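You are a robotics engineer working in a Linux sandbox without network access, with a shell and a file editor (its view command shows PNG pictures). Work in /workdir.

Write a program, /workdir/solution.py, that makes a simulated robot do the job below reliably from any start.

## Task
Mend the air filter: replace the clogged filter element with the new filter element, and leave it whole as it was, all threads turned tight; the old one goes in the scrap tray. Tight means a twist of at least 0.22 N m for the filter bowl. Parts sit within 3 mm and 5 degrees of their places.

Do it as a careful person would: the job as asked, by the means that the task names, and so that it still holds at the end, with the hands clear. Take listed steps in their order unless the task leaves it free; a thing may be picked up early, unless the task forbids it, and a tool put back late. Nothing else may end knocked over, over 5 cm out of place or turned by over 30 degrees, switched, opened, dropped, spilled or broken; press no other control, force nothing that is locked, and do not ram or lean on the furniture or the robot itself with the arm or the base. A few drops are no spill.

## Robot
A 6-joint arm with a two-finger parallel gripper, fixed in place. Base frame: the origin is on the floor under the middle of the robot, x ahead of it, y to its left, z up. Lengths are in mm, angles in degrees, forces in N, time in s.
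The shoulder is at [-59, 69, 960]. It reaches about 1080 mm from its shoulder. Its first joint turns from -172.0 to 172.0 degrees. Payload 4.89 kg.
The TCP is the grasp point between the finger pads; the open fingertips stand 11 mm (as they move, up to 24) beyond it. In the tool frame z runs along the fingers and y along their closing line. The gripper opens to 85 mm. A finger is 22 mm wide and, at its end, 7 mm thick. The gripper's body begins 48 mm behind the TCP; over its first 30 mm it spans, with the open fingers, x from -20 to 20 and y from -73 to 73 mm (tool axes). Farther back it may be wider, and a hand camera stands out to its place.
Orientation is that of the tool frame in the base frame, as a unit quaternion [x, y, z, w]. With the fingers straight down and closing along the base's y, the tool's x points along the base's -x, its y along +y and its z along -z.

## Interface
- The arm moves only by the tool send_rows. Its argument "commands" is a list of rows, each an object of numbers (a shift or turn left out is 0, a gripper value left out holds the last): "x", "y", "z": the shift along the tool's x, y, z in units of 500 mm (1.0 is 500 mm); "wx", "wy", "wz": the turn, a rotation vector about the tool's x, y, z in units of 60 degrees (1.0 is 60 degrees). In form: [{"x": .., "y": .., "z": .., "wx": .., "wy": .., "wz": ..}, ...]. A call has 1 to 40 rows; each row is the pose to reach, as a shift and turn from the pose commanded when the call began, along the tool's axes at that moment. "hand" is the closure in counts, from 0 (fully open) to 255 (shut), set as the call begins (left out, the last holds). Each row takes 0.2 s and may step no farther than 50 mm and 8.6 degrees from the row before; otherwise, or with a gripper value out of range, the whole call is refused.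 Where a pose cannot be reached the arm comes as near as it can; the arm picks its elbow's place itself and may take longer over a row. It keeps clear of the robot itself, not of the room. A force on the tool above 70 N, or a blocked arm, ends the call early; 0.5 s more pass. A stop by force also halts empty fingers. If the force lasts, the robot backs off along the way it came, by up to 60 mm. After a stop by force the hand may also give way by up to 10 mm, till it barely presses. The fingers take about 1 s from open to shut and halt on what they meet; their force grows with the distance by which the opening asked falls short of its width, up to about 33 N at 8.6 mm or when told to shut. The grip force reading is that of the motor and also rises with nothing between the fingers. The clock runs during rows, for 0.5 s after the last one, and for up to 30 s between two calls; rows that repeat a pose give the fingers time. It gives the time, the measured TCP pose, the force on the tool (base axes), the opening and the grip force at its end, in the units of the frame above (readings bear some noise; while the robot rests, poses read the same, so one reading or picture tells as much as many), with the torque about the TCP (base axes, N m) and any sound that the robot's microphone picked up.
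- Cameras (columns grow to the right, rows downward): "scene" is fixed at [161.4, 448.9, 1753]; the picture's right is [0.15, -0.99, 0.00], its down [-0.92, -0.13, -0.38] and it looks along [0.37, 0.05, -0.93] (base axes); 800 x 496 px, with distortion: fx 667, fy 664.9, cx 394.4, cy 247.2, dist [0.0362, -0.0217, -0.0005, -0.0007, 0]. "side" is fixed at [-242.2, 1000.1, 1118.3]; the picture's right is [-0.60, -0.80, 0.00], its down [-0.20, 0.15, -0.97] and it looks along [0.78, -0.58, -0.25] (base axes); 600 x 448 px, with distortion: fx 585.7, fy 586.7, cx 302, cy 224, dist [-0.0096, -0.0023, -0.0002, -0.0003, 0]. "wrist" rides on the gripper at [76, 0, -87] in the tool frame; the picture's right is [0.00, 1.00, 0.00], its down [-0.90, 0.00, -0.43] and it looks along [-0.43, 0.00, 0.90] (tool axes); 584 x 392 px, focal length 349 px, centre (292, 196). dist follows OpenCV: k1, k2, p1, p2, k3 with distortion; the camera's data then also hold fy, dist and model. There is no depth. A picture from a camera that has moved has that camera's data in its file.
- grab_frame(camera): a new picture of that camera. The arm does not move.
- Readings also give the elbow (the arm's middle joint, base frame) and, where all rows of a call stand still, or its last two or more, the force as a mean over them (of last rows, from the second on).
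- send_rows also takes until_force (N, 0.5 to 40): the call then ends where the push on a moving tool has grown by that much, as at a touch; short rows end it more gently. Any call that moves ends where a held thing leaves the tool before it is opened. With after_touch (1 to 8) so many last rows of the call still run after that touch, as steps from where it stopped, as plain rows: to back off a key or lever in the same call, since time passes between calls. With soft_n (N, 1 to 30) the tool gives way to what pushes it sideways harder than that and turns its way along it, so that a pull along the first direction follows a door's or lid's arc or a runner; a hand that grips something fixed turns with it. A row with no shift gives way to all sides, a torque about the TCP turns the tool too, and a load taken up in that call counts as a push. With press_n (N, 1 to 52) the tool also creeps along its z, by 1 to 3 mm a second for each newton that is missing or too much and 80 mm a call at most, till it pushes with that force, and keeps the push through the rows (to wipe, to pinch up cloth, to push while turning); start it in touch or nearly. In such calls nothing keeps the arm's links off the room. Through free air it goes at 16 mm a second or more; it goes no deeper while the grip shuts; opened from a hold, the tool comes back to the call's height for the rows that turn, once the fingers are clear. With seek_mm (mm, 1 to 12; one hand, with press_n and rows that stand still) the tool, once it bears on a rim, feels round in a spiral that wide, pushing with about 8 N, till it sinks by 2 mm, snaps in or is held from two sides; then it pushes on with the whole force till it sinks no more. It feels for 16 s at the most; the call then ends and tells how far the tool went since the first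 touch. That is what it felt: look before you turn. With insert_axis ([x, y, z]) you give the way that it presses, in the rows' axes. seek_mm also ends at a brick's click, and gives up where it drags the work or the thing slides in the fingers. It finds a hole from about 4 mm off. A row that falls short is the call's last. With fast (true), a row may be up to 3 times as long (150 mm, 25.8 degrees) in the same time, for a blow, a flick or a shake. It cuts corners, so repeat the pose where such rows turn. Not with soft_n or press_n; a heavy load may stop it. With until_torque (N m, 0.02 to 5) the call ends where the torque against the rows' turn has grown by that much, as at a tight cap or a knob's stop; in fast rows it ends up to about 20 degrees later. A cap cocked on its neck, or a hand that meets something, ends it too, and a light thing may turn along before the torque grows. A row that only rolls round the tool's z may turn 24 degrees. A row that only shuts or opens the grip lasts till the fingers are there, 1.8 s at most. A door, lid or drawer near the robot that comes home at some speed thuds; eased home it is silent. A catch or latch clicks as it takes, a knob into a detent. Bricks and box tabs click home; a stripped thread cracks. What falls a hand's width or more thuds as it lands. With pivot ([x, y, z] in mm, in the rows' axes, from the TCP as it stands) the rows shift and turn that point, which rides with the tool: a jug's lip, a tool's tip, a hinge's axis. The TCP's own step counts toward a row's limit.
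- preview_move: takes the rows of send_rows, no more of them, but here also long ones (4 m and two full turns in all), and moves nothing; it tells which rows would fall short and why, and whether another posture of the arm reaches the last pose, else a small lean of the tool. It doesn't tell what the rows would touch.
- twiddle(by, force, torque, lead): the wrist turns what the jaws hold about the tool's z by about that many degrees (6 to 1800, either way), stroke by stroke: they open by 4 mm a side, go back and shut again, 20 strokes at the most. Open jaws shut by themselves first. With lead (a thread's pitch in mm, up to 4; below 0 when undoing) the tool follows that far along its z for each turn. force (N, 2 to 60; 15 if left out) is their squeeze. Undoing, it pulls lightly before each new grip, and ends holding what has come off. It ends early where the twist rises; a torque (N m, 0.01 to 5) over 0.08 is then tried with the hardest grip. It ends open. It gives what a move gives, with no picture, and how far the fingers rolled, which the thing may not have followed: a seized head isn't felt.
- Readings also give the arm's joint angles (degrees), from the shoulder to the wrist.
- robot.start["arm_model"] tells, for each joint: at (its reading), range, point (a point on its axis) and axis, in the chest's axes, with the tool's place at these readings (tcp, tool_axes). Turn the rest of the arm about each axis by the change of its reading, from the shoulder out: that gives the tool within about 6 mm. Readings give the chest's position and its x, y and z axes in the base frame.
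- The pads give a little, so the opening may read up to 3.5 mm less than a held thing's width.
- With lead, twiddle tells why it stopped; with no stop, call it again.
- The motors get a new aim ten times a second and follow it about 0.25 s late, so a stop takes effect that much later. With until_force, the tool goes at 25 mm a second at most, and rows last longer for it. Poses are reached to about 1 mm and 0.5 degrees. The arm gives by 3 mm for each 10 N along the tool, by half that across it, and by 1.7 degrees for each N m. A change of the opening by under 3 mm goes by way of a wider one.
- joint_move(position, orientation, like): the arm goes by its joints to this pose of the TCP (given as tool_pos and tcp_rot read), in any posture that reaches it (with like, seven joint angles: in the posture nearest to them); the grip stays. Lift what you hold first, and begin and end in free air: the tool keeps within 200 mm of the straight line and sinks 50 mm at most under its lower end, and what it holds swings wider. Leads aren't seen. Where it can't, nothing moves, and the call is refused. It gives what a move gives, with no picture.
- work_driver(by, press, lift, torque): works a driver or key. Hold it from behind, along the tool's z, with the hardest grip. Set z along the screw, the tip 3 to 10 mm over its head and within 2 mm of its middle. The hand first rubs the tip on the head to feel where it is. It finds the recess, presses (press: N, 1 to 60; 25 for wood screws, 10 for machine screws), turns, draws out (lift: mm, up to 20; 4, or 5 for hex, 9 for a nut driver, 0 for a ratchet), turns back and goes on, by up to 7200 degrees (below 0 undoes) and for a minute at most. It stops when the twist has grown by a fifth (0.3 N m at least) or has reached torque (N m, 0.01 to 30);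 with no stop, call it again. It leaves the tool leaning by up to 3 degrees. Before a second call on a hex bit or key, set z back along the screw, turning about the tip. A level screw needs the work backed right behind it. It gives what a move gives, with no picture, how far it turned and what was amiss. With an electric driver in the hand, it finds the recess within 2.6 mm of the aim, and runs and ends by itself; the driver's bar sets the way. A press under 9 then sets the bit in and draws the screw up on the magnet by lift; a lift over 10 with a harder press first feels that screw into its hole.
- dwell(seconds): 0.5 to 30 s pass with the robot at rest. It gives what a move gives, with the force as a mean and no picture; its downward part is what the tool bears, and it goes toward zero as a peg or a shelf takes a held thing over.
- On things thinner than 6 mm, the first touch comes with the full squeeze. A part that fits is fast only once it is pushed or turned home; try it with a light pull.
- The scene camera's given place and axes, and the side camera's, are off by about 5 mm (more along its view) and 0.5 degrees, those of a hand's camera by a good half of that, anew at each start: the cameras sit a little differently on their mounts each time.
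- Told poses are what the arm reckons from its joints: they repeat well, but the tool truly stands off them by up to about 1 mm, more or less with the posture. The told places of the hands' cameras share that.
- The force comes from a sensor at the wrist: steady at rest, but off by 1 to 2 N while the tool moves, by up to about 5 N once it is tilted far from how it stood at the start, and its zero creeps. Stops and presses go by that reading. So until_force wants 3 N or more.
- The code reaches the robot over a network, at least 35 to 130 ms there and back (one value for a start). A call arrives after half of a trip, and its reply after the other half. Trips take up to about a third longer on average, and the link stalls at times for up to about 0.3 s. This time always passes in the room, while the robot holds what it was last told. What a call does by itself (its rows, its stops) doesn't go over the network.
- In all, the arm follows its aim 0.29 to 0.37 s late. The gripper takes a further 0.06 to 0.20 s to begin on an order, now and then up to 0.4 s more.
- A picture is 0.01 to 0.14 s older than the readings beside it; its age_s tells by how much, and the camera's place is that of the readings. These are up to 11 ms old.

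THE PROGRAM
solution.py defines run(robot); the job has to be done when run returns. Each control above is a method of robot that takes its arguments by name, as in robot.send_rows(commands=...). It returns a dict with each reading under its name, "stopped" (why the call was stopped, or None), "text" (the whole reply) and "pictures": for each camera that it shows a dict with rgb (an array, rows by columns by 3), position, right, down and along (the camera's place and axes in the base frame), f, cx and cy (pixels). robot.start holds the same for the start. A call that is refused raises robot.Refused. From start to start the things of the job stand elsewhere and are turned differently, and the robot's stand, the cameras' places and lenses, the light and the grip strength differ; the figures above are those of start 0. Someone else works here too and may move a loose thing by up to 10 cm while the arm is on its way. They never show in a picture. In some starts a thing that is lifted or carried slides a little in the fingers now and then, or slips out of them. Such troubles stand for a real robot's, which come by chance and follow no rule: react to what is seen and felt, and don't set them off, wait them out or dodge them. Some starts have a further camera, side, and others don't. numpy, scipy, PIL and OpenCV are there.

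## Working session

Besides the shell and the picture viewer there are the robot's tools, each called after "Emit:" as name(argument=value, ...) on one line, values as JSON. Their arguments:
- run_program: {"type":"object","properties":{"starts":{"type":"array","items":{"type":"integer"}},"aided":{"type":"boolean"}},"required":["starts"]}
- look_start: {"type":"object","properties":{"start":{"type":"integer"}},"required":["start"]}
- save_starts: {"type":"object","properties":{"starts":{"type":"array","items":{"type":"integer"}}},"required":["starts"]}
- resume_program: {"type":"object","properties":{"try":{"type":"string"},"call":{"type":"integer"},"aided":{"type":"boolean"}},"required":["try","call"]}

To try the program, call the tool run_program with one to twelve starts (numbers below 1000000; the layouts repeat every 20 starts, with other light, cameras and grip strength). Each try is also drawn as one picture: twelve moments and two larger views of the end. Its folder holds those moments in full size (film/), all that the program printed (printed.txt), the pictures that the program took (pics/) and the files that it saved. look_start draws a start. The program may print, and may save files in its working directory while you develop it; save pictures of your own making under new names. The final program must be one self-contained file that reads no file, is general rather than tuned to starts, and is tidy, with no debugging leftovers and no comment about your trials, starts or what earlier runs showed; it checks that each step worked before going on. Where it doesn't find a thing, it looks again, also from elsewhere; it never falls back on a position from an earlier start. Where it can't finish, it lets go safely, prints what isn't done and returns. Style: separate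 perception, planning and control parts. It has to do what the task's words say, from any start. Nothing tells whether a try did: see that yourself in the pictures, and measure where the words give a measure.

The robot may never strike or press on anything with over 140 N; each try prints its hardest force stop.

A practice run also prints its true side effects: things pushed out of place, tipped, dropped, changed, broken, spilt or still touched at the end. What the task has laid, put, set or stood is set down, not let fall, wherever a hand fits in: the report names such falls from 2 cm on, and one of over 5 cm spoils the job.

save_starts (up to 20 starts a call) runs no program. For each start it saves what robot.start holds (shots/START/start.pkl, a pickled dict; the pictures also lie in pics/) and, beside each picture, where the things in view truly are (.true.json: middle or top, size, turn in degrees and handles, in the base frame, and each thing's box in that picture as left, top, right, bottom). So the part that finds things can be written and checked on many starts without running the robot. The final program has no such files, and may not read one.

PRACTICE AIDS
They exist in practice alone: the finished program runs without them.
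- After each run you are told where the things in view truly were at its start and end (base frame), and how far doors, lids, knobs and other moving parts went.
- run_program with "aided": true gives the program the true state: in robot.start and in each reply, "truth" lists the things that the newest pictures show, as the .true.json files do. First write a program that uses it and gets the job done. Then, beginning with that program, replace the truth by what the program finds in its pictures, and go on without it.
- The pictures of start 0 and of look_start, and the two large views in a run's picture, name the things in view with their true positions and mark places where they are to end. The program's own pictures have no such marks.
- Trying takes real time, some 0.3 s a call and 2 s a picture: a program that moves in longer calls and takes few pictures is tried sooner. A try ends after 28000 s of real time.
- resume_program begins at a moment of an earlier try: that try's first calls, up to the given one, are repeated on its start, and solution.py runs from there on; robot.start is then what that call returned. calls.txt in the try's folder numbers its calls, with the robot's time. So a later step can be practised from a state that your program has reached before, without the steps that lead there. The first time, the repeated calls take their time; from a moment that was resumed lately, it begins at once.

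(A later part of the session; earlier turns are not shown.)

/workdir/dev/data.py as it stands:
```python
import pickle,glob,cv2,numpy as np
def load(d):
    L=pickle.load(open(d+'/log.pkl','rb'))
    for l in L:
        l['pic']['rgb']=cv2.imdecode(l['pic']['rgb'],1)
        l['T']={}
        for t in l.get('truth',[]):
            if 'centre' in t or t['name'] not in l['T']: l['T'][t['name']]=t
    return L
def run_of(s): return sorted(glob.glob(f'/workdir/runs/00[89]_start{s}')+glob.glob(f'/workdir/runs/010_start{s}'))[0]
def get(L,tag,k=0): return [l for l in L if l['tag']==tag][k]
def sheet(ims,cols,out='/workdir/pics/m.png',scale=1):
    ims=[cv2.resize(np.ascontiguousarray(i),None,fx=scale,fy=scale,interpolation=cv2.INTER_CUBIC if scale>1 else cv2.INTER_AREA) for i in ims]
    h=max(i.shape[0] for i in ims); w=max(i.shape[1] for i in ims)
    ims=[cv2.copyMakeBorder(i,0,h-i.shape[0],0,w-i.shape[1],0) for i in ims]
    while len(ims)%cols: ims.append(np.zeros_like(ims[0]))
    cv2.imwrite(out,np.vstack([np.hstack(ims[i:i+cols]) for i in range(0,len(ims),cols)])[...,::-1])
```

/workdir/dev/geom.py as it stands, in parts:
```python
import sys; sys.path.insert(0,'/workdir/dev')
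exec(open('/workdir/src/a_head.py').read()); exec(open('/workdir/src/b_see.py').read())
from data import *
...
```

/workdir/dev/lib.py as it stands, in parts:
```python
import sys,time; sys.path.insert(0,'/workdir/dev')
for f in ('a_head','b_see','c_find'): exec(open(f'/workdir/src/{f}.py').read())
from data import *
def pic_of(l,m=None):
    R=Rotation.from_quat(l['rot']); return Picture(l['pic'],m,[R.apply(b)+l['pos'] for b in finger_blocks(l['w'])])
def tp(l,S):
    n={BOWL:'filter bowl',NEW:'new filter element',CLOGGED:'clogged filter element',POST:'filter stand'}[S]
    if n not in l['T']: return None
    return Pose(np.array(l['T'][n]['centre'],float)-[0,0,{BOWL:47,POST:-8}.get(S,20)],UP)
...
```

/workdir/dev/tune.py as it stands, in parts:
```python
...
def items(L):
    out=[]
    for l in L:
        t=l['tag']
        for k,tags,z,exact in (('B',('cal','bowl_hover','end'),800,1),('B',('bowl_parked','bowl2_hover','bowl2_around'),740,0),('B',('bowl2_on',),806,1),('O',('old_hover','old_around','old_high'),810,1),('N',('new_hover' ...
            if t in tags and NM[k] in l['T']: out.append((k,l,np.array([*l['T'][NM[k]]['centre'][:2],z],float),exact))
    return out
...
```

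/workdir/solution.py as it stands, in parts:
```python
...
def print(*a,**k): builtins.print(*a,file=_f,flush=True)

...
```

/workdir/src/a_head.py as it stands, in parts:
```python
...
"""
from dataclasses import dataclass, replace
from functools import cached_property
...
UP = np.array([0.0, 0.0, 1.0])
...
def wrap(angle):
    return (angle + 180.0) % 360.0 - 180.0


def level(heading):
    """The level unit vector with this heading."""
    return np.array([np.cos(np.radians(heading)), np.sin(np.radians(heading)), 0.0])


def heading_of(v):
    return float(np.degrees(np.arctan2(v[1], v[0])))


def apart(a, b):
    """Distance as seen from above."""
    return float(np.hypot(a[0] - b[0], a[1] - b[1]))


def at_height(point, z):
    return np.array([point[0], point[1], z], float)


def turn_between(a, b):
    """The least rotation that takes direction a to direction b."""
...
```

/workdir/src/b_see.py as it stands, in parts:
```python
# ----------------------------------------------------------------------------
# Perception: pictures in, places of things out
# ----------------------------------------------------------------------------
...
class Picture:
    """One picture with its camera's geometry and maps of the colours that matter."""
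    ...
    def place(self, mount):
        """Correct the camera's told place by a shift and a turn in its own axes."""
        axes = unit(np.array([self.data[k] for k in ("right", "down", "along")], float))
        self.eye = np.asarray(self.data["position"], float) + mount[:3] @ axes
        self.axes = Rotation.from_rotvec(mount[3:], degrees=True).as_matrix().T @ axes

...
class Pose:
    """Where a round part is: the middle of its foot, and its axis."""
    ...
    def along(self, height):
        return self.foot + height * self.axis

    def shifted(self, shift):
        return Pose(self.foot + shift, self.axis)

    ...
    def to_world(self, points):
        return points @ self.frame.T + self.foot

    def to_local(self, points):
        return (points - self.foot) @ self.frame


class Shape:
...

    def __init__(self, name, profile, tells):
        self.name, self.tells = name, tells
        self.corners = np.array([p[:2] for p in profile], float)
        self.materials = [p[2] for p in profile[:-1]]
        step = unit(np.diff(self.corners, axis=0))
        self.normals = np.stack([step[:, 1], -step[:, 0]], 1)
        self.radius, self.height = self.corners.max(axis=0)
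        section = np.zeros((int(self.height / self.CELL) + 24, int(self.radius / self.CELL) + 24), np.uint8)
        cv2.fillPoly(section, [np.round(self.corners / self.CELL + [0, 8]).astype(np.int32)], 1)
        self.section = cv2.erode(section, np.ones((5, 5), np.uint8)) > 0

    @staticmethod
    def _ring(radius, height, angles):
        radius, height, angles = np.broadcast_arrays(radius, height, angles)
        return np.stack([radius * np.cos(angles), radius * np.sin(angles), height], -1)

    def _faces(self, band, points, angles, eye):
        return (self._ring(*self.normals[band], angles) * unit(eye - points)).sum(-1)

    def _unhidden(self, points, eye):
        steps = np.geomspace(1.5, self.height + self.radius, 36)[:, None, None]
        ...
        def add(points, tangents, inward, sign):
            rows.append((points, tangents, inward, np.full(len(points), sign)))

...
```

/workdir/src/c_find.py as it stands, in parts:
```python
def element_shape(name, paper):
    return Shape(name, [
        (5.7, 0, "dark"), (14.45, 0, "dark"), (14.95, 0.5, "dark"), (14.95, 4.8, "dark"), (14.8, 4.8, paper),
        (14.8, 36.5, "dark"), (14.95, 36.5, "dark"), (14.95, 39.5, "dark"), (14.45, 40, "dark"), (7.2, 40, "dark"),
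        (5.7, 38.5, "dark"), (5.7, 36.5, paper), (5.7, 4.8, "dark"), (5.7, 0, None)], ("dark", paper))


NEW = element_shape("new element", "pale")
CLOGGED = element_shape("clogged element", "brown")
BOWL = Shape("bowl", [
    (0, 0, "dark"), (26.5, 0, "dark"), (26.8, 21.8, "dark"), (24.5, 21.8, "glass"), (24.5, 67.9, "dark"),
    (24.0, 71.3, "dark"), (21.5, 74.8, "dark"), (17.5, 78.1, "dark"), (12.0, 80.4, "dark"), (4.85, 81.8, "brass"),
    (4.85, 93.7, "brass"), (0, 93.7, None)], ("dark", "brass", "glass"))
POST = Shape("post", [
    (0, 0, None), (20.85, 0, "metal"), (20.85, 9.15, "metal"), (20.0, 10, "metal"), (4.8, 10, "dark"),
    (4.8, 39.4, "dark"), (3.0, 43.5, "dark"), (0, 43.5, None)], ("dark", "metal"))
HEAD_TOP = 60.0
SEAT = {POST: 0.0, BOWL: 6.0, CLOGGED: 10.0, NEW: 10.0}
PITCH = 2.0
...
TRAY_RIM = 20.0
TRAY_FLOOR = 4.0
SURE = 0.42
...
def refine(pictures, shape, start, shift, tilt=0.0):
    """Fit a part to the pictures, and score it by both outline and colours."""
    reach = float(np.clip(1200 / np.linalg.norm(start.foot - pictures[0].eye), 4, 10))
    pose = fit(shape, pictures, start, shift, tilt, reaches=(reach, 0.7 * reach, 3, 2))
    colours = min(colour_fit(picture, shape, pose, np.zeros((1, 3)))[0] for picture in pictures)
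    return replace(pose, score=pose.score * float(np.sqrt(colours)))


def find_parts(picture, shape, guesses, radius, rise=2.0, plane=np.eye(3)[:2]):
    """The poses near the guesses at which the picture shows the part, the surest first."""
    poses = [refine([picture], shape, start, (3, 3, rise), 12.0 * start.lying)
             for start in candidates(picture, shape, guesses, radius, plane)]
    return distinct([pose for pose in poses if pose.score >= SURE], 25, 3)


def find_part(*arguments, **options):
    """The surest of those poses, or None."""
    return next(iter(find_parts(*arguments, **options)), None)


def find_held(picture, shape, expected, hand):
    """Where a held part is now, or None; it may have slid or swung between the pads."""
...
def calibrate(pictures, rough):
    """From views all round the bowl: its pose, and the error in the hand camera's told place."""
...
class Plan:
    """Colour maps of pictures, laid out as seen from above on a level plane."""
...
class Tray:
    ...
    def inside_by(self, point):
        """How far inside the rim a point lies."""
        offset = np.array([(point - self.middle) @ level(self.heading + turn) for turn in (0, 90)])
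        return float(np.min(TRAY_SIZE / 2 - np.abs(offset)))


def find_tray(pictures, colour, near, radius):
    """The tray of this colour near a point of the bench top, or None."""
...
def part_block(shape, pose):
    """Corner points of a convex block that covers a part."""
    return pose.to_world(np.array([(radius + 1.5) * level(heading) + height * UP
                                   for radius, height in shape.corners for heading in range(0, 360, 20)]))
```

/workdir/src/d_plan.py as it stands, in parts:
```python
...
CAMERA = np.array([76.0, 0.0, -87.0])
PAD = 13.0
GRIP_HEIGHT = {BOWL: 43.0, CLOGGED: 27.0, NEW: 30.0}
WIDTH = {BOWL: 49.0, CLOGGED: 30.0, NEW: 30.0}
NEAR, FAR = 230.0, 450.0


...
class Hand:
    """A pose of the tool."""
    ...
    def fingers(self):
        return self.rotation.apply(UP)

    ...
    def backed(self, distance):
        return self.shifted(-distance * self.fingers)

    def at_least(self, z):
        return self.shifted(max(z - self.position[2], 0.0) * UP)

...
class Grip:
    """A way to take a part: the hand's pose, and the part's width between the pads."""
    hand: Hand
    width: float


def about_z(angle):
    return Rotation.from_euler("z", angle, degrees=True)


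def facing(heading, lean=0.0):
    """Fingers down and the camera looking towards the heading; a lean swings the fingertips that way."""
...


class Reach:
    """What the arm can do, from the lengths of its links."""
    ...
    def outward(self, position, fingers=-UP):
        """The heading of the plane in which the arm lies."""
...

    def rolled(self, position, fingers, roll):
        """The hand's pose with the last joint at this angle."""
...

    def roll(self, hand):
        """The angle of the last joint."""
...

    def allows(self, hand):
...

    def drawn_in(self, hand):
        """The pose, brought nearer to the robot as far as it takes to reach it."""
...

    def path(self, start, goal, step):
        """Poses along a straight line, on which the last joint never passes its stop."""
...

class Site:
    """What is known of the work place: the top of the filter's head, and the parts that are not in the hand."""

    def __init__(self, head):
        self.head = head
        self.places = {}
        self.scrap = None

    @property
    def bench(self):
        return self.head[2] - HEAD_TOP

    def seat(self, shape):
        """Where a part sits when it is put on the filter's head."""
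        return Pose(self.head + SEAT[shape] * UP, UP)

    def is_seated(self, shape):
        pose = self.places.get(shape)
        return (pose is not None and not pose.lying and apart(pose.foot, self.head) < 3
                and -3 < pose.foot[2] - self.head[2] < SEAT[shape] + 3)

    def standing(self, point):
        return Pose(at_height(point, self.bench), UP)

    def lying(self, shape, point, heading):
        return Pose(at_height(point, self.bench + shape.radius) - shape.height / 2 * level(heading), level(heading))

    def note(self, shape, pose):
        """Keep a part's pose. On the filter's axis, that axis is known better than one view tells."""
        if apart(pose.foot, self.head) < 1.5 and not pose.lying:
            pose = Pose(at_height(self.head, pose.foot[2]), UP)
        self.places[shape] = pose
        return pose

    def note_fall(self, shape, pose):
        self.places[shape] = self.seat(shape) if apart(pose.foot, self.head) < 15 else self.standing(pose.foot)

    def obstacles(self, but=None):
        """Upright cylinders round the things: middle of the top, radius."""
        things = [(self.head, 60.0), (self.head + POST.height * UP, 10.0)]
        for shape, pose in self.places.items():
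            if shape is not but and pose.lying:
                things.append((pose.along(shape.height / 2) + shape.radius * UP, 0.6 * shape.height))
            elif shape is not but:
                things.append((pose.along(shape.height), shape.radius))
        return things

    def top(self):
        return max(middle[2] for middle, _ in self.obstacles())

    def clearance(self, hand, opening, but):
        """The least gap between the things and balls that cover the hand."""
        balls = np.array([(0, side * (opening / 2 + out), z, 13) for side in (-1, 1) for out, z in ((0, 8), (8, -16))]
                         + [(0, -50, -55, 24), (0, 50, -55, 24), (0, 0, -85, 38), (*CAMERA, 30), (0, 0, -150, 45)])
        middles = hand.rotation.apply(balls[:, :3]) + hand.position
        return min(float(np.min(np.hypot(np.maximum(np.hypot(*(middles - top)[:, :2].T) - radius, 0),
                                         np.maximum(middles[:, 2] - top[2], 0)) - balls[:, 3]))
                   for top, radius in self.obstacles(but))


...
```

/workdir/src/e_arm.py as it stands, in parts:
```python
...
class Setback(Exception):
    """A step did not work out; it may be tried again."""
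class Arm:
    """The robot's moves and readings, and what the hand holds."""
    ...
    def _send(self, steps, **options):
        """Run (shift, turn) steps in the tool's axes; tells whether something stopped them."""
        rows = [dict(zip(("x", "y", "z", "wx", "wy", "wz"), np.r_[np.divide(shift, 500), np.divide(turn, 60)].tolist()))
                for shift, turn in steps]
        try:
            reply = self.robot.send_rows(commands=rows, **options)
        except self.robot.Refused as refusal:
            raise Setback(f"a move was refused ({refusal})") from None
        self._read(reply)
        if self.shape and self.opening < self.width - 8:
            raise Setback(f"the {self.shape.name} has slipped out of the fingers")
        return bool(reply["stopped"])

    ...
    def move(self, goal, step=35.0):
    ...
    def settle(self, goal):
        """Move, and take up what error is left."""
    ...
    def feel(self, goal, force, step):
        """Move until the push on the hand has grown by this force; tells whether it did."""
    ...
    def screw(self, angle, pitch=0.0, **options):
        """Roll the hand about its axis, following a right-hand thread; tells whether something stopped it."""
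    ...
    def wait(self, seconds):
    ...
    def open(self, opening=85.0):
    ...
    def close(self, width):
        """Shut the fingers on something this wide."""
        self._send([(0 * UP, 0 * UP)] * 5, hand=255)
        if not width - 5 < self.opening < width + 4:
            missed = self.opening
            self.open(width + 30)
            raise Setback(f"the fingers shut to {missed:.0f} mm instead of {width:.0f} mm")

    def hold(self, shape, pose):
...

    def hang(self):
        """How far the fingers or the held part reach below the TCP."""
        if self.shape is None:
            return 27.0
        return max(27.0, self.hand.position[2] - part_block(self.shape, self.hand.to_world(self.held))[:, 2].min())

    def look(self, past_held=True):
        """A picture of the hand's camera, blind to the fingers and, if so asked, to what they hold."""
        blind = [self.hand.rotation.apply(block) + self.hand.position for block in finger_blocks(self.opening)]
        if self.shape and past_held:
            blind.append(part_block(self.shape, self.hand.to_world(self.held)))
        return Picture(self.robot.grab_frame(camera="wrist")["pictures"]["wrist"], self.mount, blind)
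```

```bash
cd /workdir && python3 - <<'EOF'
s=open('/workdir/src/d_plan.py').read()
s=s.replace('''    """A way to take a part: the hand's pose, and the part's width between the pads."""
    hand: Hand
    width: float
''','''    """A way to hold a part: the poses of the hand and of the part, and its width between the pads."""
    hand: Hand
    part: Pose
    width: float
''')
a=s.index('class Site:')
s=s[:a]+'''class Site:
    """What is known of the work place.

    head is the middle of the top of the filter's head, places holds the parts that
    are not in the hand, and mounted names those of them that are fixed on the head.
    """

    def __init__(self, head):
        self.head = head
        self.mounted = {POST, CLOGGED, BOWL}
        self.places = {POST: self.seat(POST), CLOGGED: self.seat(CLOGGED), BOWL: Pose(head, UP)}
        self.scrap_tray = self.free_spot = None

    @property
    def bench(self):
        return self.head[2] - HEAD_TOP

    def on_bench(self, point):
        return at_height(point, self.bench)

    def seat(self, shape):
        """Where a part comes to rest when it is put on the head."""
        return Pose(self.head + SEAT[shape] * UP, UP)

    def lying(self, shape, point, heading):
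        return Pose(self.on_bench(point) + shape.radius * UP - shape.height / 2 * level(heading), level(heading))

    def resting(self, shape, point):
        """The ways in which a part may rest at a point: standing, as high as on the head, and lying."""
        raised = [Pose(at_height(point, self.seat(shape).foot[2] - 3 * (shape is BOWL)), UP)]
        if shape is POST:
            return [raised]
        return [[Pose(self.on_bench(point) + TRAY_FLOOR / 2 * UP, UP)], raised,
                [self.lying(shape, point, heading) for heading in range(0, 360 if shape is BOWL else 180, 20)]]

    def at_seat_height(self, shape, pose):
        return not pose.lying and -4 < pose.foot[2] - self.head[2] < SEAT[shape] + 3.5

    def is_seated(self, shape):
        pose = self.places.get(shape)
        return pose is not None and self.at_seat_height(shape, pose) and apart(pose.foot, self.head) < 3

    def is_scrapped(self, shape):
        pose = self.places.get(shape)
        return (None not in (pose, self.scrap_tray) and pose.foot[2] < self.bench + TRAY_FLOOR + 4
                and self.scrap_tray.inside_by(pose.foot) > 15)

    def note(self, shape, pose):
        """Keep a sighting. A mounted part tells whether the whole filter has been shifted."""
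        self.places[shape] = pose
        if not self.at_seat_height(shape, pose):
            self.mounted.discard(shape)
        if shape in self.mounted and apart(pose.foot, self.head) > 1.5:
            self.head = at_height(pose.foot, self.head[2])
        for part in self.mounted:
            self.places[part] = Pose(at_height(self.head, self.places[part].foot[2]), UP)
        return self.places[shape]

    def forget(self, shape):
        self.mounted.discard(shape)
        self.places.pop(shape, None)

    def obstacles(self):
        """Upright cylinders round the things: middle of the top, radius."""
        return [(self.head, 60.0)] + [
            (pose.along(shape.height / 2) + shape.radius * UP, 0.6 * shape.height) if pose.lying
            else (pose.along(shape.height), shape.radius) for shape, pose in self.places.items()]

    def top(self, near=None):
        """The height of the tallest thing, of all or of those near a point."""
        return max([self.bench + TRAY_RIM] + [top[2] for top, radius in self.obstacles()
                                              if near is None or apart(top, near) < radius + 50])

    def clearance(self, grip):
        """The least gap between balls that cover the open hand and the things that are not right under it."""
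        span = grip.width / 2 + 15
        balls = np.array([(0, -span, 8, 13), (0, span, 8, 13), (0, -span - 8, -16, 13), (0, span + 8, -16, 13),
                          (0, -50, -55, 24), (0, 50, -55, 24), (0, 0, -85, 38), (*CAMERA, 30), (0, 0, -150, 45)])
        middles = grip.hand.rotation.apply(balls[:, :3]) + grip.hand.position
        gaps = [np.hypot(np.maximum(np.hypot(*(middles - top)[:, :2].T) - radius, 0),
                         np.maximum(middles[:, 2] - top[2], 0)) - balls[:, 3]
                for top, radius in self.obstacles() if apart(top, grip.hand.position) > 22]
        return float(np.min(gaps, initial=100.0))


class Planner:
    """Chooses views, grips and places within the arm's reach and clear of the things on the bench."""

    def __init__(self, reach, site):
        self.reach, self.site = reach, site

    def view(self, point, distance, slant, roll=0.0):
        """A pose from which the camera sees a point at this slant to the fingers, or None."""
        seen_at = CAMERA + distance * np.array([-np.sin(np.radians(slant)), 0.0, np.cos(np.radians(slant))])
        rotations = (facing(self.reach.outward(point), lean) * about_z(roll) for lean in LEANS)
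        hands = (Hand(point - rotation.apply(seen_at), rotation) for rotation in rotations)
        return next((hand for hand in hands if self.reach.allows(hand)), None)

    def views_round(self, bowl):
        """Poses from which the bowl shows how the camera sits on the hand."""
        tip = bowl.along(BOWL.height)
        heading = self.reach.outward(tip)
        hands = [Hand(tip, facing(heading + turn, lean)).backed(distance)
                 for turn, lean, distance in ((0, 0, 120), (0, 30, 45), (0, -20, 45), (-110, 0, 45), (110, 0, 45))]
        return [hand for hand in hands if self.reach.allows(hand)]

    def sweep(self, first, steps):
        """Points of the bench to look at, from the first one on, to either side round the robot."""
        offset = first - self.reach.shoulder
        radius = np.hypot(*offset[:2])
        for side in sorted(range(-steps, steps + 1), key=abs):
            direction = level(heading_of(offset) + np.degrees(side * 240 / radius))
            for distance in (radius, radius - 140):
                yield self.site.on_bench(self.reach.shoulder + distance * direction)

    def _cost(self, grip):
        if not all(map(self.reach.allows, (grip.hand, grip.hand.shifted(130 * UP)))):
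            return np.inf
        lean = np.degrees(np.arccos(np.clip(-grip.hand.fingers[2], -1, 1)))
        return abs(self.reach.roll(grip.hand)) / 20 + lean / 3 - min(self.site.clearance(grip), 15)

    def _best(self, grips):
        """The reachable grip with the most room, the least lean and the least roll, or None."""
        grip = min(grips, key=self._cost)
        return grip if np.isfinite(self._cost(grip)) else None

    def grip_standing(self, shape, pose):
        """From above, with the fingertips higher than the rim of a tray."""
        heading = self.reach.outward(pose.foot)
        pad = pose.along(GRIP_HEIGHT[shape])
        pad[2] = max(pad[2], self.site.bench + TRAY_RIM + 14)
        return self._best(Grip(Hand(pad + 11 * np.sin(np.radians(lean)) * UP, facing(heading + turn, lean)).backed(PAD),
                               pose, WIDTH[shape]) for turn in range(-135, 136, 15) for lean in LEANS)

    def grip_lying(self, shape, pose):
        """From above: the bowl across its glass, an element by its ends, which reach higher than a tray's rim."""
        heading, pad, width = heading_of(pose.axis), pose.along(GRIP_HEIGHT[BOWL]), WIDTH[BOWL]
        if shape is not BOWL:
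            heading, width = heading + 90, shape.height
            pad = at_height(pose.along(width / 2), self.site.bench + TRAY_RIM + 12)
        return self._best(Grip(Hand(pad, facing(heading + turn, lean)).backed(PAD), pose, width)
                          for turn in (0, 180) for lean in (-16, -8, 0, 8, 16))

    def grip_to_raise(self, shape, pose):
        """Aslant over the top of a lying part, so that the hand is still above it once it is upright."""
        def grip(part):
            pad = part.along(min(GRIP_HEIGHT[shape], 0.6 * shape.height))
            pad[2] = max(pad[2], self.site.bench + 19)
            return Grip(Hand(pad, facing(heading_of(part.axis), -55)).backed(PAD), part, WIDTH[shape])

        return self._best(map(grip, shape.ways_round(pose)))

    def lying_place(self, shape, spot):
        """How to lay a part down at a spot, so that it can be raised from there."""
        def cost(pose):
            grip = self.grip_to_raise(shape, pose)
            return self._cost(grip) if grip else np.inf

        return min((self.site.lying(shape, spot, self.reach.outward(spot) + turn)
                    for turn in (-90, 90, -120, 120)), key=cost)

    def placing(self, shape, held, hand, target):
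        """The hand's pose that puts the held part at the target, or None."""
        axis, middle = hand.to_world(held).axis, shape.height / 2
        if target.lying:
            turns = [about_z(heading_of(way.axis) - heading_of(axis)) for way in shape.ways_round(target)]
        else:
            turns = [about_z(angle) * turn_between(axis, target.axis) for angle in range(0, 360, 15)]
        rotations = [turn * hand.rotation for turn in turns]
        grip = self._best(Grip(Hand(target.along(middle) - rotation.apply(held.along(middle)), rotation),
                               target, WIDTH[shape]) for rotation in rotations)
        return grip and grip.hand

    def free_spot(self, pictures):
        """A spot of bare bench near the filter, with room all round, or None."""
        plan = Plan(pictures, self.site.on_bench(self.site.head), 360, 4.0)
        room = plan.room()
        distance = np.linalg.norm((plan.points - self.site.head)[..., :2], axis=-1)
        merit = np.where((room > 55) & (distance > 150), np.minimum(room, 100) - 0.3 * distance, -np.inf)
        spots = plan.points.reshape(-1, 3)[np.argsort(-merit, axis=None)[:np.isfinite(merit).sum():5]]
        return next((spot for spot in spots if self.reach.allows(self.reach.rolled(spot + 260 * UP, -UP, 0))), None)


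'''
s=s.replace("NEAR, FAR = 230.0, 450.0\n","LEANS = (0, 8, 16, 24, 32)\nNEAR, FAR = 230.0, 450.0\n")
open('/workdir/src/d_plan.py','w').write(s)

s=open('/workdir/src/b_see.py').read()
s=s.replace('''    def __init__(self, name, profile, tells):
        self.name, self.tells = name, tells
''','''    def __init__(self, name, profile, tells, reversible=False):
        self.name, self.tells, self.reversible = name, tells, reversible
''')
s=s.replace('''    @staticmethod
    def _ring(''','''    def ways_round(self, pose):
        """The poses that look the same as this one."""
        return [pose, Pose(pose.along(self.height), -pose.axis)] if self.reversible else [pose]

    @staticmethod
    def _ring(''')
open('/workdir/src/b_see.py','w').write(s)
s=open('/workdir/src/c_find.py').read()
s=s.replace('''(5.7, 0, None)], ("dark", paper))''','''(5.7, 0, None)], ("dark", paper), True)''')
open('/workdir/src/c_find.py','w').write(s)

s=open('/workdir/src/e_arm.py').read()
a=s.index('    def hang(self):'); b=s.index('    def look(')
s=s[:a]+'''    def hang(self):
        """How far from the TCP the fingertips or the held part reach."""
        return float(np.linalg.norm(part_block(self.shape, self.held), axis=1).max()) if self.shape else 27.0

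'''+s[b:]
s=s.replace("self.open(width + 30)","self.open()")
s=s.replace('''        if self.shape and self.opening < self.width - 8:
''','''        if self.has_lost_hold():
''')
s=s.replace('''    def hang(self):''','''    def has_lost_hold(self):
        return self.shape is not None and self.opening < self.width - 8

    def hang(self):''')
open('/workdir/src/e_arm.py','w').write(s)
EOF
cat > src/f_job.py <<'EOF'
class Job:
    """The steps of the job. Each looks before it acts, and checks its result."""

    USUAL_BENCH = 740.0
    HOVER = 60.0
    STROKE_END = 140.0
    TIGHT = 0.35
    SETBACKS = 14

    def __init__(self, robot):
        self.robot = robot
        self.reach = Reach(robot.start)
        self.arm = Arm(robot, self.reach)
        self.planner = Planner(self.reach, None)
        self.calibrated = self.tight = self.checked = False
        self.fallen = None
        self.assume(self.first_guess())

    def assume(self, head):
        self.site = self.planner.site = Site(head)

    def first_guess(self):
        """Where to look first: at the bowl or the scrap tray if a fixed camera shows one, else ahead of the hand."""
        pictures = [Picture(data) for name, data in self.robot.start["pictures"].items() if name != "wrist"]
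        middle = at_height(self.reach.shoulder, self.USUAL_BENCH + HEAD_TOP)
        for picture in pictures:
            bowl = find_part(picture, BOWL, [Pose(middle + rise * UP, UP) for rise in (-40, 0, 40)], 1000, 15.0)
            if bowl:
                return bowl.foot
        tray = find_tray(pictures, "red", middle - HEAD_TOP * UP, 1000) if pictures else None
        if tray:
            return at_height(tray.middle, middle[2])
        return middle + 650 * level(heading_of(self.arm.hand.position - middle))

    # Getting about and finding things

    def travel(self, goal):
        """Go up, across and down again, clear of the things on the bench."""
        arm = self.arm
        distance = apart(arm.hand.position, goal.position)
        if distance > 10 or (goal.rotation.inv() * arm.hand.rotation).magnitude() > 0.3:
            clear = self.site.top() + 15 + arm.hang()
            route = [arm.hand.at_least(clear), goal.at_least(clear)]
            if distance > 300:
                route[1:1] = [hand.at_least(self.site.bench + 330) for hand in (arm.hand, goal)]
            for hand in route:
                if np.linalg.norm(hand.position - arm.hand.position) > 2 or hand is route[-1]:
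                    arm.move(self.reach.drawn_in(hand))
        if goal.position[2] > arm.hand.position[2] + 2:
            arm.move(goal, 20.0)
        elif np.linalg.norm(goal.position - arm.hand.position) > 2 and arm.feel(goal, 8, 10.0):
            raise Setback("something is in the hand's way")

    def look_at(self, point, distance, roll=0.0):
        """A picture of a point, or None where the arm can't bring the camera there."""
        hand = self.planner.view(point, distance, 14 if self.arm.shape or distance > NEAR else 20, roll)
        if hand is None:
            return None
        self.travel(hand)
        if not self.arm.shape:
            self.arm.open()
        return self.arm.look()

    def overviews(self, first, steps=2):
        for point in self.planner.sweep(first, steps):
            picture = self.look_at(point, FAR)
            if picture:
                yield point, picture

    def spot(self, shape, picture, radius):
        """Find a part near the place where it was last seen, or None."""
        pose = picture and find_part(picture, shape, [self.site.places[shape]], radius, 2.0 * (shape is not POST))
        return pose and self.site.note(shape, pose)

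    def search(self, shape, first):
        """Look from one place after another, till two views agree on where the part is."""
        for point, picture in self.overviews(first):
            for guesses in self.site.resting(shape, point):
                for pose in find_parts(picture, shape, guesses, 340):
                    second = self.look_at(self.site.on_bench(pose.foot), FAR, roll=70)
                    pose = second and refine([picture, second], shape, pose, (3, 3, 2), 12.0 * pose.lying)
                    if pose and pose.score >= SURE:
                        return self.site.note(shape, pose)
        raise Setback(f"the {shape.name} is nowhere to be seen")

    def locate(self, shape):
        known = self.site.places.get(shape)
        if known is None:
            return self.search(shape, self.site.head)
        return self.spot(shape, self.look_at(known.along(shape.height / 2), NEAR), 130) or self.search(shape, known.foot)

    def locate_scrap_tray(self):
        known = self.site.scrap_tray
        picture = known and self.look_at(known.middle, NEAR)
        tray = picture and find_tray([picture], "red", known.middle, 30)
        if not tray or apart(tray.middle, known.middle) > 15:
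            trays = (find_tray([picture], "red", point, 300)
                     for point, picture in self.overviews(known.middle if known else self.site.head))
            tray = next((tray for tray in trays if tray and tray.score > 0.6), None)
        if tray is None:
            raise Setback("the scrap tray is nowhere to be seen")
        self.site.scrap_tray = tray
        return tray

    def locate_free_spot(self):
        pictures = []
        for _, picture in self.overviews(self.site.head, 1):
            pictures.append(picture)
            self.site.free_spot = self.planner.free_spot(pictures) if len(pictures) > 1 else None
            if self.site.free_spot is not None:
                return self.site.free_spot
        raise Setback("there is no free spot on the bench")

    # Handling parts

    def enclose(self, shape, plan_grip):
        """Bring the open fingers round a part, looking again on the way, for it may have been moved."""
        arm, pose, shift = self.arm, self.site.places[shape], np.inf
        for _ in range(4):
            grip = plan_grip(shape, pose)
            if grip is None:
                raise Setback(f"the {shape.name} is out of reach")
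            self.travel(grip.hand.backed(self.HOVER))
            if shift < 10:
                break
            arm.open(grip.width + 32)
            seen = self.spot(shape, arm.look(), 110)
            if seen is None:
                raise Setback(f"the {shape.name} is no longer where it was")
            pose, shift = seen, seen.distance(pose)
        else:
            raise Setback(f"the {shape.name} does not keep still")
        arm.settle(grip.hand.backed(self.HOVER))
        blocked = arm.feel(grip.hand, 6, 8.0)
        seen = self.spot(shape, arm.look(), 15)
        if blocked or seen is None or seen.distance(pose) > 4:
            arm.move(grip.hand.backed(self.HOVER), 15.0)
            raise Setback(f"the fingers did not get round the {shape.name}")
        return grip

    def pull(self):
        """Lift a little with a light pull; tells whether the part came along."""
        start = self.arm.hand
        if self.arm.feel(start.shifted(8 * UP), 5 + 5 * (self.arm.shape is not BOWL), 1.5):
            self.arm.move(start)
            return False
        return True

    def take(self, shape, plan_grip):
        """Pick a part up, unscrewing it if it is the bowl on its thread."""
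        grip = self.enclose(shape, plan_grip)
        if shape is BOWL and self.site.is_seated(BOWL):
            self.unscrew(grip.part.foot[2])
        else:
            self.arm.close(grip.width)
            self.arm.hold(shape, grip.part)
            if not self.pull():
                raise Setback(f"the {shape.name} is stuck")
        self.site.forget(shape)

    def check_hold(self):
        """Measure anew how the part sits in the hand, and tell where it is."""
        arm = self.arm
        expected = arm.hand.to_world(arm.held)
        pose = find_held(arm.look(past_held=False), arm.shape, expected, arm.hand) or expected
        arm.hold(arm.shape, pose)
        return pose

    def set_down(self, target):
        """Lower the held part till it rests at the target, and let go of it."""
        arm, shape = self.arm, self.arm.shape
        lift = (self.site.top(target.foot) + 15 - part_block(shape, target)[:, 2].min()) * UP
        for measured in (False, True):
            if measured:
                self.check_hold()
            hand = self.planner.placing(shape, arm.held, arm.hand, target)
            if hand is None:
                raise Setback(f"the place for the {shape.name} is out of reach")
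            self.travel(hand.shifted(lift))
        arm.settle(hand.shifted(lift))
        arm.feel(hand.shifted(-12 * UP), 4.5, 2.5)
        rest = self.check_hold()
        miss = (rest.along(shape.height / 2) - target.along(shape.height / 2))[2]
        if abs(miss) > 3.5:
            arm.move(hand.shifted(lift), 10.0)
            raise Setback(f"the {shape.name} stopped {miss:+.0f} mm from its place")
        arm.open(arm.width + 28)
        self.site.note(shape, rest)

    def put_aside(self):
        """Set the held part down on the bare bench."""
        spot = self.locate_free_spot() if self.site.free_spot is None else self.site.free_spot
        self.site.free_spot = None
        if self.arm.holds_from_above():
            self.set_down(Pose(spot, UP))
        else:
            self.set_down(self.planner.lying_place(self.arm.shape, spot))

    def fetch(self, shape):
        """Get a part into the hand so that it can be set down upright. A fallen one is first laid out for that."""
        if self.arm.shape is shape and self.arm.holds_from_above():
            return
        if self.arm.shape:
            self.put_aside()
        if not self.locate(shape).lying:
            self.take(shape, self.planner.grip_standing)
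            return
        self.locate_free_spot()
        self.locate(shape)
        self.take(shape, self.planner.grip_lying)
        self.put_aside()
        self.take(shape, self.planner.grip_to_raise)

    # Working the thread

    def regrip(self, roll, height):
        """Take the bowl, whose foot is at this height, with the wrist wound back to roll; tells the idle twist."""
        arm, bowl = self.arm, Pose(at_height(self.site.head, height), UP)
        arm.open(WIDTH[BOWL] + 19)
        arm.screw(roll - self.reach.roll(arm.hand))
        arm.settle(self.reach.rolled(bowl.along(GRIP_HEIGHT[BOWL] + PAD), -UP, roll))
        idle = arm.twist
        arm.close(WIDTH[BOWL])
        arm.hold(BOWL, bowl)
        return idle

    def unscrew(self, height):
        self.tight = False
        for _ in range(8):
            self.regrip(self.STROKE_END, height)
            if self.arm.screw(-2 * self.STROKE_END, PITCH, until_torque=0.8):
                raise Setback("the bowl does not turn")
            if self.pull():
                return
            height = min(height + 2 * self.STROKE_END * PITCH / 360, self.site.seat(BOWL).foot[2])
        raise Setback("the bowl does not come off its thread")

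    def nip_up(self, idle, limit):
        """Turn on in small steps till the twist reaches the limit, or for 24 degrees; tells the twist."""
        for _ in range(8):
            self.arm.screw(3, PITCH)
            if self.arm.twist - idle >= limit:
                break
        return self.arm.twist - idle

    def screw_home(self, height):
        """Screw the bowl down; tells whether it got tight, rather than jamming high up on its thread."""
        arm, twist = self.arm, 0.0
        while height > self.site.head[2] - 4:
            idle = self.regrip(-self.STROKE_END, max(height, self.site.head[2]))
            if twist > 0.15 or arm.screw(2 * self.STROKE_END, PITCH, until_torque=0.12):
                height -= (self.reach.roll(arm.hand) + self.STROKE_END) * PITCH / 360
                if height > self.site.head[2] + 3.5 and self.nip_up(idle, 0.2) >= 0.2:
                    return False
                twist = self.nip_up(idle, self.TIGHT)
                if twist >= 0.85 * self.TIGHT:
                    print(f"The bowl is tight at {twist:.2f} N m.")
                    return True
                height -= 0.2
            else:
                height -= 2 * self.STROKE_END * PITCH / 360
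        raise Setback("the bowl turns without getting tight")

    # The steps

    def find_filter(self):
        """Find the bowl, and learn from it how the camera sits on the hand."""
        arm = self.arm
        arm.move(arm.hand.at_least(self.site.bench + 340))
        for point, picture in self.overviews(self.site.head, 6):
            guesses = [Pose(point + (HEAD_TOP + rise) * UP, UP) for rise in (-30, 0, 30)]
            rough = find_part(picture, BOWL, guesses, 340, 12.0)
            if rough is None:
                continue
            self.assume(rough.foot)
            pictures = []
            for hand in self.planner.views_round(rough):
                self.travel(hand)
                pictures.append(arm.look())
            bowl, mount = calibrate(pictures, rough)
            if bowl is None:
                raise Setback("the views of the bowl do not agree")
            arm.mount, self.calibrated = mount, True
            self.assume(bowl.foot)
            return
        raise Setback("the filter is nowhere to be seen")

    def find_supplies(self):
        self.locate_free_spot()
        self.search(NEW, self.site.head)
        self.locate_scrap_tray()

    def pick_up_fallen(self):
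        self.fetch(self.fallen)
        self.fallen = None

    def take_off_bowl(self):
        self.fetch(BOWL)
        self.put_aside()

    def scrap_old_element(self):
        self.fetch(CLOGGED)
        self.set_down(Pose(self.locate_scrap_tray().middle + TRAY_FLOOR * UP, UP))
        self.locate(CLOGGED)
        if not self.site.is_scrapped(CLOGGED):
            raise Setback("the clogged element is not in the scrap tray")

    def mount_part(self, shape, onto):
        self.fetch(shape)
        self.locate(onto)
        if onto not in self.site.mounted:
            raise Setback(f"the {onto.name} is not in its place")
        self.set_down(self.site.seat(shape))
        self.locate(shape)
        if not self.site.is_seated(shape):
            raise Setback(f"the {shape.name} does not sit on the filter's head")
        self.site.mounted.add(shape)

    def tighten_bowl(self):
        self.locate(BOWL)
        home = self.screw_home(self.enclose(BOWL, self.planner.grip_standing).part.foot[2])
        self.arm.open()
        self.tight = home and self.locate(BOWL).foot[2] < self.site.head[2] + 3
        if not self.tight:
            self.fetch(BOWL)
            raise Setback("the bowl jammed before it was home")

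    def check_scrap(self):
        self.locate_scrap_tray()
        self.locate(CLOGGED)
        self.checked = self.site.is_scrapped(CLOGGED)

    def open_steps(self):
        """What is still to be done, in order, each with the way to do it."""
        site = self.site
        steps = [
            ("find the filter", self.calibrated, self.find_filter),
            ("find the new element and the scrap tray", site.scrap_tray, self.find_supplies),
            ("pick up what has fallen", self.fallen is None, self.pick_up_fallen),
            ("take off the bowl", NEW in site.mounted or not site.is_seated(BOWL), self.take_off_bowl),
            ("put the clogged element in the scrap tray", site.is_scrapped(CLOGGED), self.scrap_old_element),
            ("fit the new element", NEW in site.mounted, lambda: self.mount_part(NEW, POST)),
            ("put the bowl back on", {NEW, BOWL} <= site.mounted, lambda: self.mount_part(BOWL, NEW)),
            ("screw the bowl tight", self.tight, self.tighten_bowl),
            ("check the scrap tray", self.checked, self.check_scrap)]
        return [(name, action) for name, done, action in steps if not done]

    def recover(self):
        """After a setback: note what has fallen, and let go of what has not been lifted."""
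        arm = self.arm
        if arm.has_lost_hold():
            self.fallen = arm.shape
            self.site.forget(arm.shape)
            self.site.note(arm.shape, Pose(self.site.on_bench(arm.hand.position), UP))
            arm.open()
            arm.wait(4)
        elif arm.shape in self.site.places:
            arm.open()

    def let_go(self):
        """Set down what is held, if need be right below the hand, and lift the hand clear."""
        arm = self.arm
        with suppress(Setback):
            if arm.shape:
                self.put_aside()
        with suppress(Setback):
            if arm.shape:
                arm.feel(Hand(self.site.on_bench(arm.hand.position), arm.hand.rotation), 4.5, 3.0)
        with suppress(Setback):
            arm.open()
            arm.move(self.reach.drawn_in(arm.hand.at_least(self.site.top() + 100)))

    def do(self):
        setbacks = 0
        while self.open_steps() and setbacks < self.SETBACKS:
            name, action = self.open_steps()[0]
            print(f"Next: {name}.")
            try:
                action()
            except Setback as setback:
                print(f"Setback: {setback}.")
                setbacks += 1
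                with suppress(Setback):
                    self.recover()
        left = [name for name, _ in self.open_steps()]
        self.let_go()
        print(f"Not done: {'; '.join(left)}." if left else "The air filter is mended.")


def run(robot):
    Job(robot).do()
EOF
python3 - <<'EOF'
s=open('/workdir/src/a_head.py').read()
s=s.replace("from dataclasses import","from contextlib import suppress\nfrom dataclasses import")
open('/workdir/src/a_head.py','w').write(s)
s=open('/workdir/src/e_arm.py').read()
s=s.replace('''    def has_lost_hold(self):''','''    def holds_from_above(self):
        return self.held.tilt > 135

    def has_lost_hold(self):''')
open('/workdir/src/e_arm.py','w').write(s)
EOF
cat > dev/wrap.py <<'EOF'


# ---- development wrapper ----
import pickle, time, traceback
FAULT = None
_plain_run = run
class Proxy:
    def __init__(s, robot):
        s.r, s.start, s.Refused, s.L, s.f, s.job, s.last = robot, robot.start, robot.Refused, [], open('trace.txt', 'w'), None, robot.start
    def w(s, *a):
        print(*a, file=s.f, flush=True)
    def where(s):
        return '/'.join(f.name for f in traceback.extract_stack()[:-2] if f.name[0] not in '_<' and f.name not in ('run', 'do', 'main', 'where'))[-70:]
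    def send_rows(s, **k):
        r = s.last = s.r.send_rows(**k)
        ex = [t for t in r['text'].split('\n') if t.split(':')[0] not in ('clock','tool_pos','tcp_rot','force','torque','gripper_width','finger_force','joint angles','elbow','chest position','chest axes',"joints allow a turn about the tool's z of",'mean force')]
        s.w(f"{r['clock']:.0f} {s.where()} n={len(k['commands'])} p={r['tool_pos']} j6={r['joint angles'][6]} F={r['force']} Tz={r['torque'][2]} w={r['gripper_width']} {[e[:70] for e in ex] or ''}")
        return r
    def dwell(s, **k):
        s.last = s.r.dwell(**k); return s.last
    def grab_frame(s, **k):
        r = s.r.grab_frame(**k); p = dict(r['pictures']['wrist']); p['rgb'] = cv2.imencode('.png', p['rgb'])[1]
        a = s.job.arm
        s.L.append(dict(tag=s.where(), pic=p, truth=r.get('truth', []), pos=s.last['tool_pos'], rot=s.last['tcp_rot'], w=s.last['gripper_width'], mount=a.mount.copy(), head=s.job.site.head.copy(), held=a.shape and (a.shape.name, a.held.foot, a.held.axis)))
        s.T = {t['name']: t for t in r.get('truth', []) if 'centre' in t}
        s.w(f"PIC {len(s.L) - 1} {s.where()}", {n[:3] + n[7]: (t['centre'], t.get('tilt')) for n, t in s.T.items() if 'element' in n or 'bowl' in n})
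        return r
def run(robot):
    np.set_printoptions(precision=1, suppress=True)
    P = Proxy(robot); G = globals(); P.T = {}
    def logged(name):
        fn = G[name]
        def g(*a, **k):
            t = time.process_time(); out = fn(*a, **k)
            shape = next((x for x in a if isinstance(x, Shape)), BOWL); t = time.process_time() - t
            one = out[0] if name == 'calibrate' else out
            if name == 'find_tray': P.w('   ', name, out); return out
            if name == 'calibrate': P.w('    mount', None if out[1] is None else np.round(out[1], 2).tolist())
            if name == 'find_parts' and a[3] == 18: return out
            for p in (one if isinstance(one, list) else [one]) or [None]:
                if p is None: P.w(f'    {name} {shape.name}: None {t:.1f}s'); continue
                tr = P.T.get({BOWL: 'filter bowl', NEW: 'new filter element', CLOGGED: 'clogged filter element'}.get(shape))
                err = p.along(shape.height / 2) - tr['centre'] if tr else ''
                P.w(f'    {name} {shape.name}: foot {p.foot} tilt {p.tilt:.1f} score {p.score:.2f} err {err} {t:.1f}s')
            return out
        G[name] = g
    for n in ('find_parts', 'find_held', 'calibrate', 'find_tray'): logged(n)
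    def pr(*a):
        P.w('##', *a)
        if not a[0].startswith('Next'): __import__('builtins').print(*a)
    G['print'] = lambda *a, **k: __import__('builtins').print(*a, **k) if k else pr(*a)
    try:
        job = P.job = Job(P)
        if FAULT: FAULT(job, P)
        job.do()
    finally:
        pickle.dump(P.L, open('log.pkl', 'wb'))
EOF
cat > dev/build.sh <<'EOF'
#!/bin/bash
cd /workdir; cat src/[a-f]_*.py > final.py
if [ "$1" = dev ]; then cat final.py dev/wrap.py $2 > solution.py; else cp final.py solution.py; fi
python3 -m py_compile solution.py && wc -l solution.py; python3 -m pyflakes final.py 2>/dev/null; awk 'length>120{print FILENAME": "FNR" too long"}' final.py
EOF
chmod +x dev/build.sh; dev/build.sh dev
```

```text
1377 solution.py
final.py: 1019 too long
```

```bash
cd /workdir && wc -l src/* && sed -i "s/for f in ('a_head','b_see','c_find')/for f in ('a_head','b_see','c_find','d_plan')/" dev/lib.py && cat > dev/t1.py <<'EOF'
exec(open('/workdir/dev/lib.py').read())
np.set_printoptions(precision=1,suppress=True,linewidth=200)
M=pickle.load(open('/workdir/dev/mounts.pkl','rb'))
for s in (0,2,5,13,14):
    S=pickle.load(open(f'/workdir/shots/{s}/start.pkl','rb')); R=Reach(S); h=Hand(np.array(S['tool_pos']),Rotation.from_quat(S['tcp_rot']))
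    print(s,S['joint angles'],round(R.outward(h.position),1),round(R.roll(h),1),R.allows(h))
    L=load(run_of(s)); b=tp(get(L,'overview'),BOWL); site=Site(b.foot); P=Planner(R,site); t=time.time()
    print('  round',len(P.views_round(b)),'far',P.view(site.on_bench(b.foot),FAR,14).position,'near',P.view(b.along(47),NEAR,20).position,[p[:2] for p in P.sweep(b.foot,1)])
    n=tp(get(L,'new_hover',-1),NEW); site.forget(BOWL); site.forget(CLOGGED); site.note(NEW,n)
    g=P.grip_standing(NEW,n); print('  new',n.foot,g.hand.position,g.hand.fingers*100,round(R.roll(g.hand)),round(site.clearance(g)),round(time.time()-t,2))
    hd=P.placing(NEW,g.hand.to_local(n),g.hand,site.seat(NEW)); print('  place',hd.position,hd.fingers*100,round(R.roll(hd)))
    sp=P.free_spot([pic_of(get(L,'overview'),M[s]),pic_of(get(L,'cal'),M[s])]); print('  spot',sp,sp-b.foot)
    for sh in (NEW,BOWL):
        ly=P.lying_place(sh,sp); g=P.grip_to_raise(sh,ly); g2=P.grip_lying(sh,ly); hd=P.placing(sh,g.hand.to_local(g.part),g.hand,site.seat(sh))
        print('  raise',g.hand.position,g.hand.fingers*100,round(R.roll(g.hand)),round(site.clearance(g)),'lying',g2.hand.position,round(R.roll(g2.hand)),'place',hd.position,hd.fingers*100,round(R.roll(hd)),round(g.hand.to_local(g.part).tilt), len(R.path(g.hand,hd,35)))
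EOF
python3 dev/t1.py
```

```text
   56 src/a_head.py
  281 src/b_see.py
  195 src/c_find.py
  290 src/d_plan.py
  107 src/e_arm.py
  391 src/f_job.py
 1320 total
0 [59.9, -8.7, 0.0, 102.1, 93.3, 90.1, 59.8] 59.8 59.7 True
  round 5 far [ 514.3  534.5 1089.6] near [537.9 553.3 976.1] [array([540., 555.]), array([448.4, 449.1]), array([692.9, 371.4]), array([572.1, 300.5]), array([336.2, 679.8]), array([283.5, 550.1])]
  new [622. 714. 744.] [620.7 712.8 788.4] [ 10.1   9.5 -99. ] 0 45 0.05
  place [538.7 553.8 854.4] [ 10.1   9.5 -99. ] -5
  spot [540. 395. 740.] [   0. -160.  -60.]
  raise [552.3 387.  766.5] [-68.7  44.6 -57.4] 30 68 lying [540. 395. 785.] -30 place [531.4 547.3 844.6] [ 42.6  38.4 -81.9] -4 145 17
  raise [543.1 388.9 774.3] [-37.2  73.  -57.4] 59 74 lying [538.3 398.4 779.8] -90 place [534.5 550.  859.6] [ 42.6  38.4 -81.9] -3 145 22
2 [-9.6, 1.2, 0.0, 106.4, 107.6, 90.0, -9.6] -9.6 -9.6 True
  round 5 far [ 464.1  484.8 1089.6] near [487.9 503.4 976.1] [array([490., 505.]), array([399.2, 398.4]), array([640.9, 320.1]), array([518.3, 252.5]), array([283.4, 624.5]), array([236.2, 492.7])]
  new [589. 615. 744.] [589. 615. 787.] [   0.    0. -100.] 0 31 0.07
  place [490. 505. 853.] [   0.    0. -100.] -2
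  spot [490. 345. 740.] [   0. -160.  -60.]
  raise [502.  336.5 766.5] [-66.8  47.4 -57.4] 29 69 lying [490. 345. 785.] -30 place [481.1 497.7 844.6] [ 44.2  36.6 -81.9] -2 145 17
  raise [492.8 338.8 774.3] [-34.2  74.4 -57.4] 55 75 lying [488.4 348.5 779.8] -90 place [484.3 500.2 859.6] [ 44.2  36.6 -81.9] -2 145 22
5 [76.7, -4.5, 0.0, 113.2, 108.8, 90.0, 76.7] 76.7 76.6 True
  round 5 far [ 514.3  534.5 1089.6] near [537.9 553.3 976.1] [array([540., 555.]), array([448.4, 449.1]), array([692.9, 371.4]), array([572.1, 300.5]), array([336.2, 679.8]), array([283.5, 550.1])]
  new [631. 738. 744.] [628.4 735.5 789.5] [ 19.8  19.2 -96.1] 0 46 0.03
  place [537.4 552.5 855.5] [ 19.8  19.2 -96.1] -6
  spot [540. 395. 740.] [   0. -160.  -60.]
  raise [552.3 387.  766.5] [-68.7  44.6 -57.4] 30 68 lying [540. 395. 785.] -30 place [531.4 547.3 844.6] [ 42.6  38.4 -81.9] -3 145 17
  raise [543.1 388.9 774.3] [-37.2  73.  -57.4] 59 74 lying [538.3 398.4 779.8] -90 place [534.5 550.  859.6] [ 42.6  38.4 -81.9] -3 145 22
13 [33.5, -2.0, 0.0, 109.2, 107.1, 90.0, 33.5] 33.5 33.5 True
  round 5 far [ 416.4  532.1 1089.6] near [438.1 553.1 976.1] [array([440., 555.]), array([360.9, 439.5]), array([609.9, 387.3]), array([495.5, 306.7]), array([222.2, 652.8]), array([188.4, 516.9])]
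  new [492. 662. 744.] [492. 662. 787.] [   0.    0. -100.] 15 26 0.08
  place [440. 555. 853.] [   0.    0. -100.] -3
  spot [456. 395. 740.] [  16. -160.  -60.]
  raise [468.8 387.9 766.5] [-71.7  39.6 -57.4] 29 70 lying [456. 395. 785.] -30 place [432.  546.7 844.6] [ 39.8  41.3 -81.9] -2 145 17
  raise [459.5 389.2 774.3] [-42.3  70.2 -57.4] 55 75 lying [454.  398.3 779.8] -90 place [434.8 549.6 859.6] [ 39.8  41.3 -81.9] -2 145 22
14 [-87.1, 6.6, 0.0, 101.5, 108.2, 90.0, -87.1] -87.1 -87.1 True
  round 5 far [ 583.8 -414.8 1089.6] near [ 603.3 -438.   976.1] [array([ 605., -440.]), array([ 496.1, -352.1]), array([ 425.5, -597.6]), array([ 352.4, -478.2]), array([ 721.1, -231.3]), array([ 589. , -185.1])]
  new [ 733. -499.  744.] [ 733. -499.  787.] [   0.   -0. -100.] 0 32 0.07
  place [ 605. -440.  853.] [   0.   -0. -100.] -4
  spot [ 445. -440.  740.] [-160.    0.  -60.]
  raise [ 437.2 -452.4  766.5] [ 43.5  69.4 -57.4] 29 68 lying [ 445. -440.  785.] -30 place [ 597.2 -431.6  844.6] [ 39.1 -42.  -81.9] -3 145 17
  raise [ 439.  -443.2  774.3] [ 72.4  38.4 -57.4] 57 73 lying [ 448.4 -438.2  779.8] -90 place [ 599.9 -434.5  859.6] [ 39.1 -42.  -81.9] -3 145 22
```

```bash
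cd /workdir && python3 - <<'EOF'
s=open('/workdir/src/d_plan.py').read()
s=s.replace('''        return abs(self.reach.roll(grip.hand)) / 20 + lean / 3 - min(self.site.clearance(grip), 15)
''','''        overhang = max(-grip.hand.fingers @ level(self.reach.outward(grip.hand.position)), 0.0)
        return abs(self.reach.roll(grip.hand)) / 20 + lean / 3 + 30 * overhang - min(self.site.clearance(grip), 15)
''')
s=s.replace('"""The reachable grip with the most room, the least lean and the least roll, or None."""','"""The reachable grip with the most room and the least lean, roll and overhang to the back, or None."""')
open('/workdir/src/d_plan.py','w').write(s)
s=open('/workdir/src/f_job.py').read()
s=s.replace('''        return self.spot(shape, self.look_at(known.along(shape.height / 2), NEAR), 130) or self.search(shape, known.foot)
''','''        picture = self.look_at(known.along(shape.height / 2), NEAR)
        return self.spot(shape, picture, 130) or self.search(shape, known.foot)
''')
open('/workdir/src/f_job.py','w').write(s)
EOF
dev/build.sh dev
```

```text
1379 solution.py
```

Emit:
run_program(starts=[25], aided=true)

```text
start 25: the program ran to its end; ended at 414 s after 214 calls; force stops 0; side effects: none; picture: runs/011_start25/film.png
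truly, at the start (base frame, mm): new filter element middle [631.0, 738.0, 764.0], turned 114.0 degrees; filter bowl middle [540.0, 555.0, 847.0], turned -90.0 degrees; clogged filter element middle [540.0, 555.0, 830.0], turned -90.0 degrees; scrap tray top [465.0, 720.0, 744.0], turned -90.0 degrees
truly, at the end (base frame, mm): new filter element middle [540.0, 555.0, 830.0], turned 108.0 degrees; filter bowl middle [540.0, 555.0, 847.0], turned -178.0 degrees; clogged filter element middle [466.0, 720.0, 764.0], turned -78.0 degrees; scrap tray top [465.0, 720.0, 744.0], turned -90.0 degrees; scrap tray middle [465.0, 720.0, 750.0], turned -90.0 degrees; spares tray middle [610.0, 712.0, 750.0], turned -99.0 degrees; filter stand middle [540.0, 555.0, 792.0], turned -90.0 degrees; folded blue t-shirt middle [564.0, 981.0, 769.0], turned -89.0 degrees; folded blue t-shirt middle [581.0, 986.0, 749.0], turned -91.0 degrees
The bowl is tight at 0.35 N m.
The air filter is mended.
```

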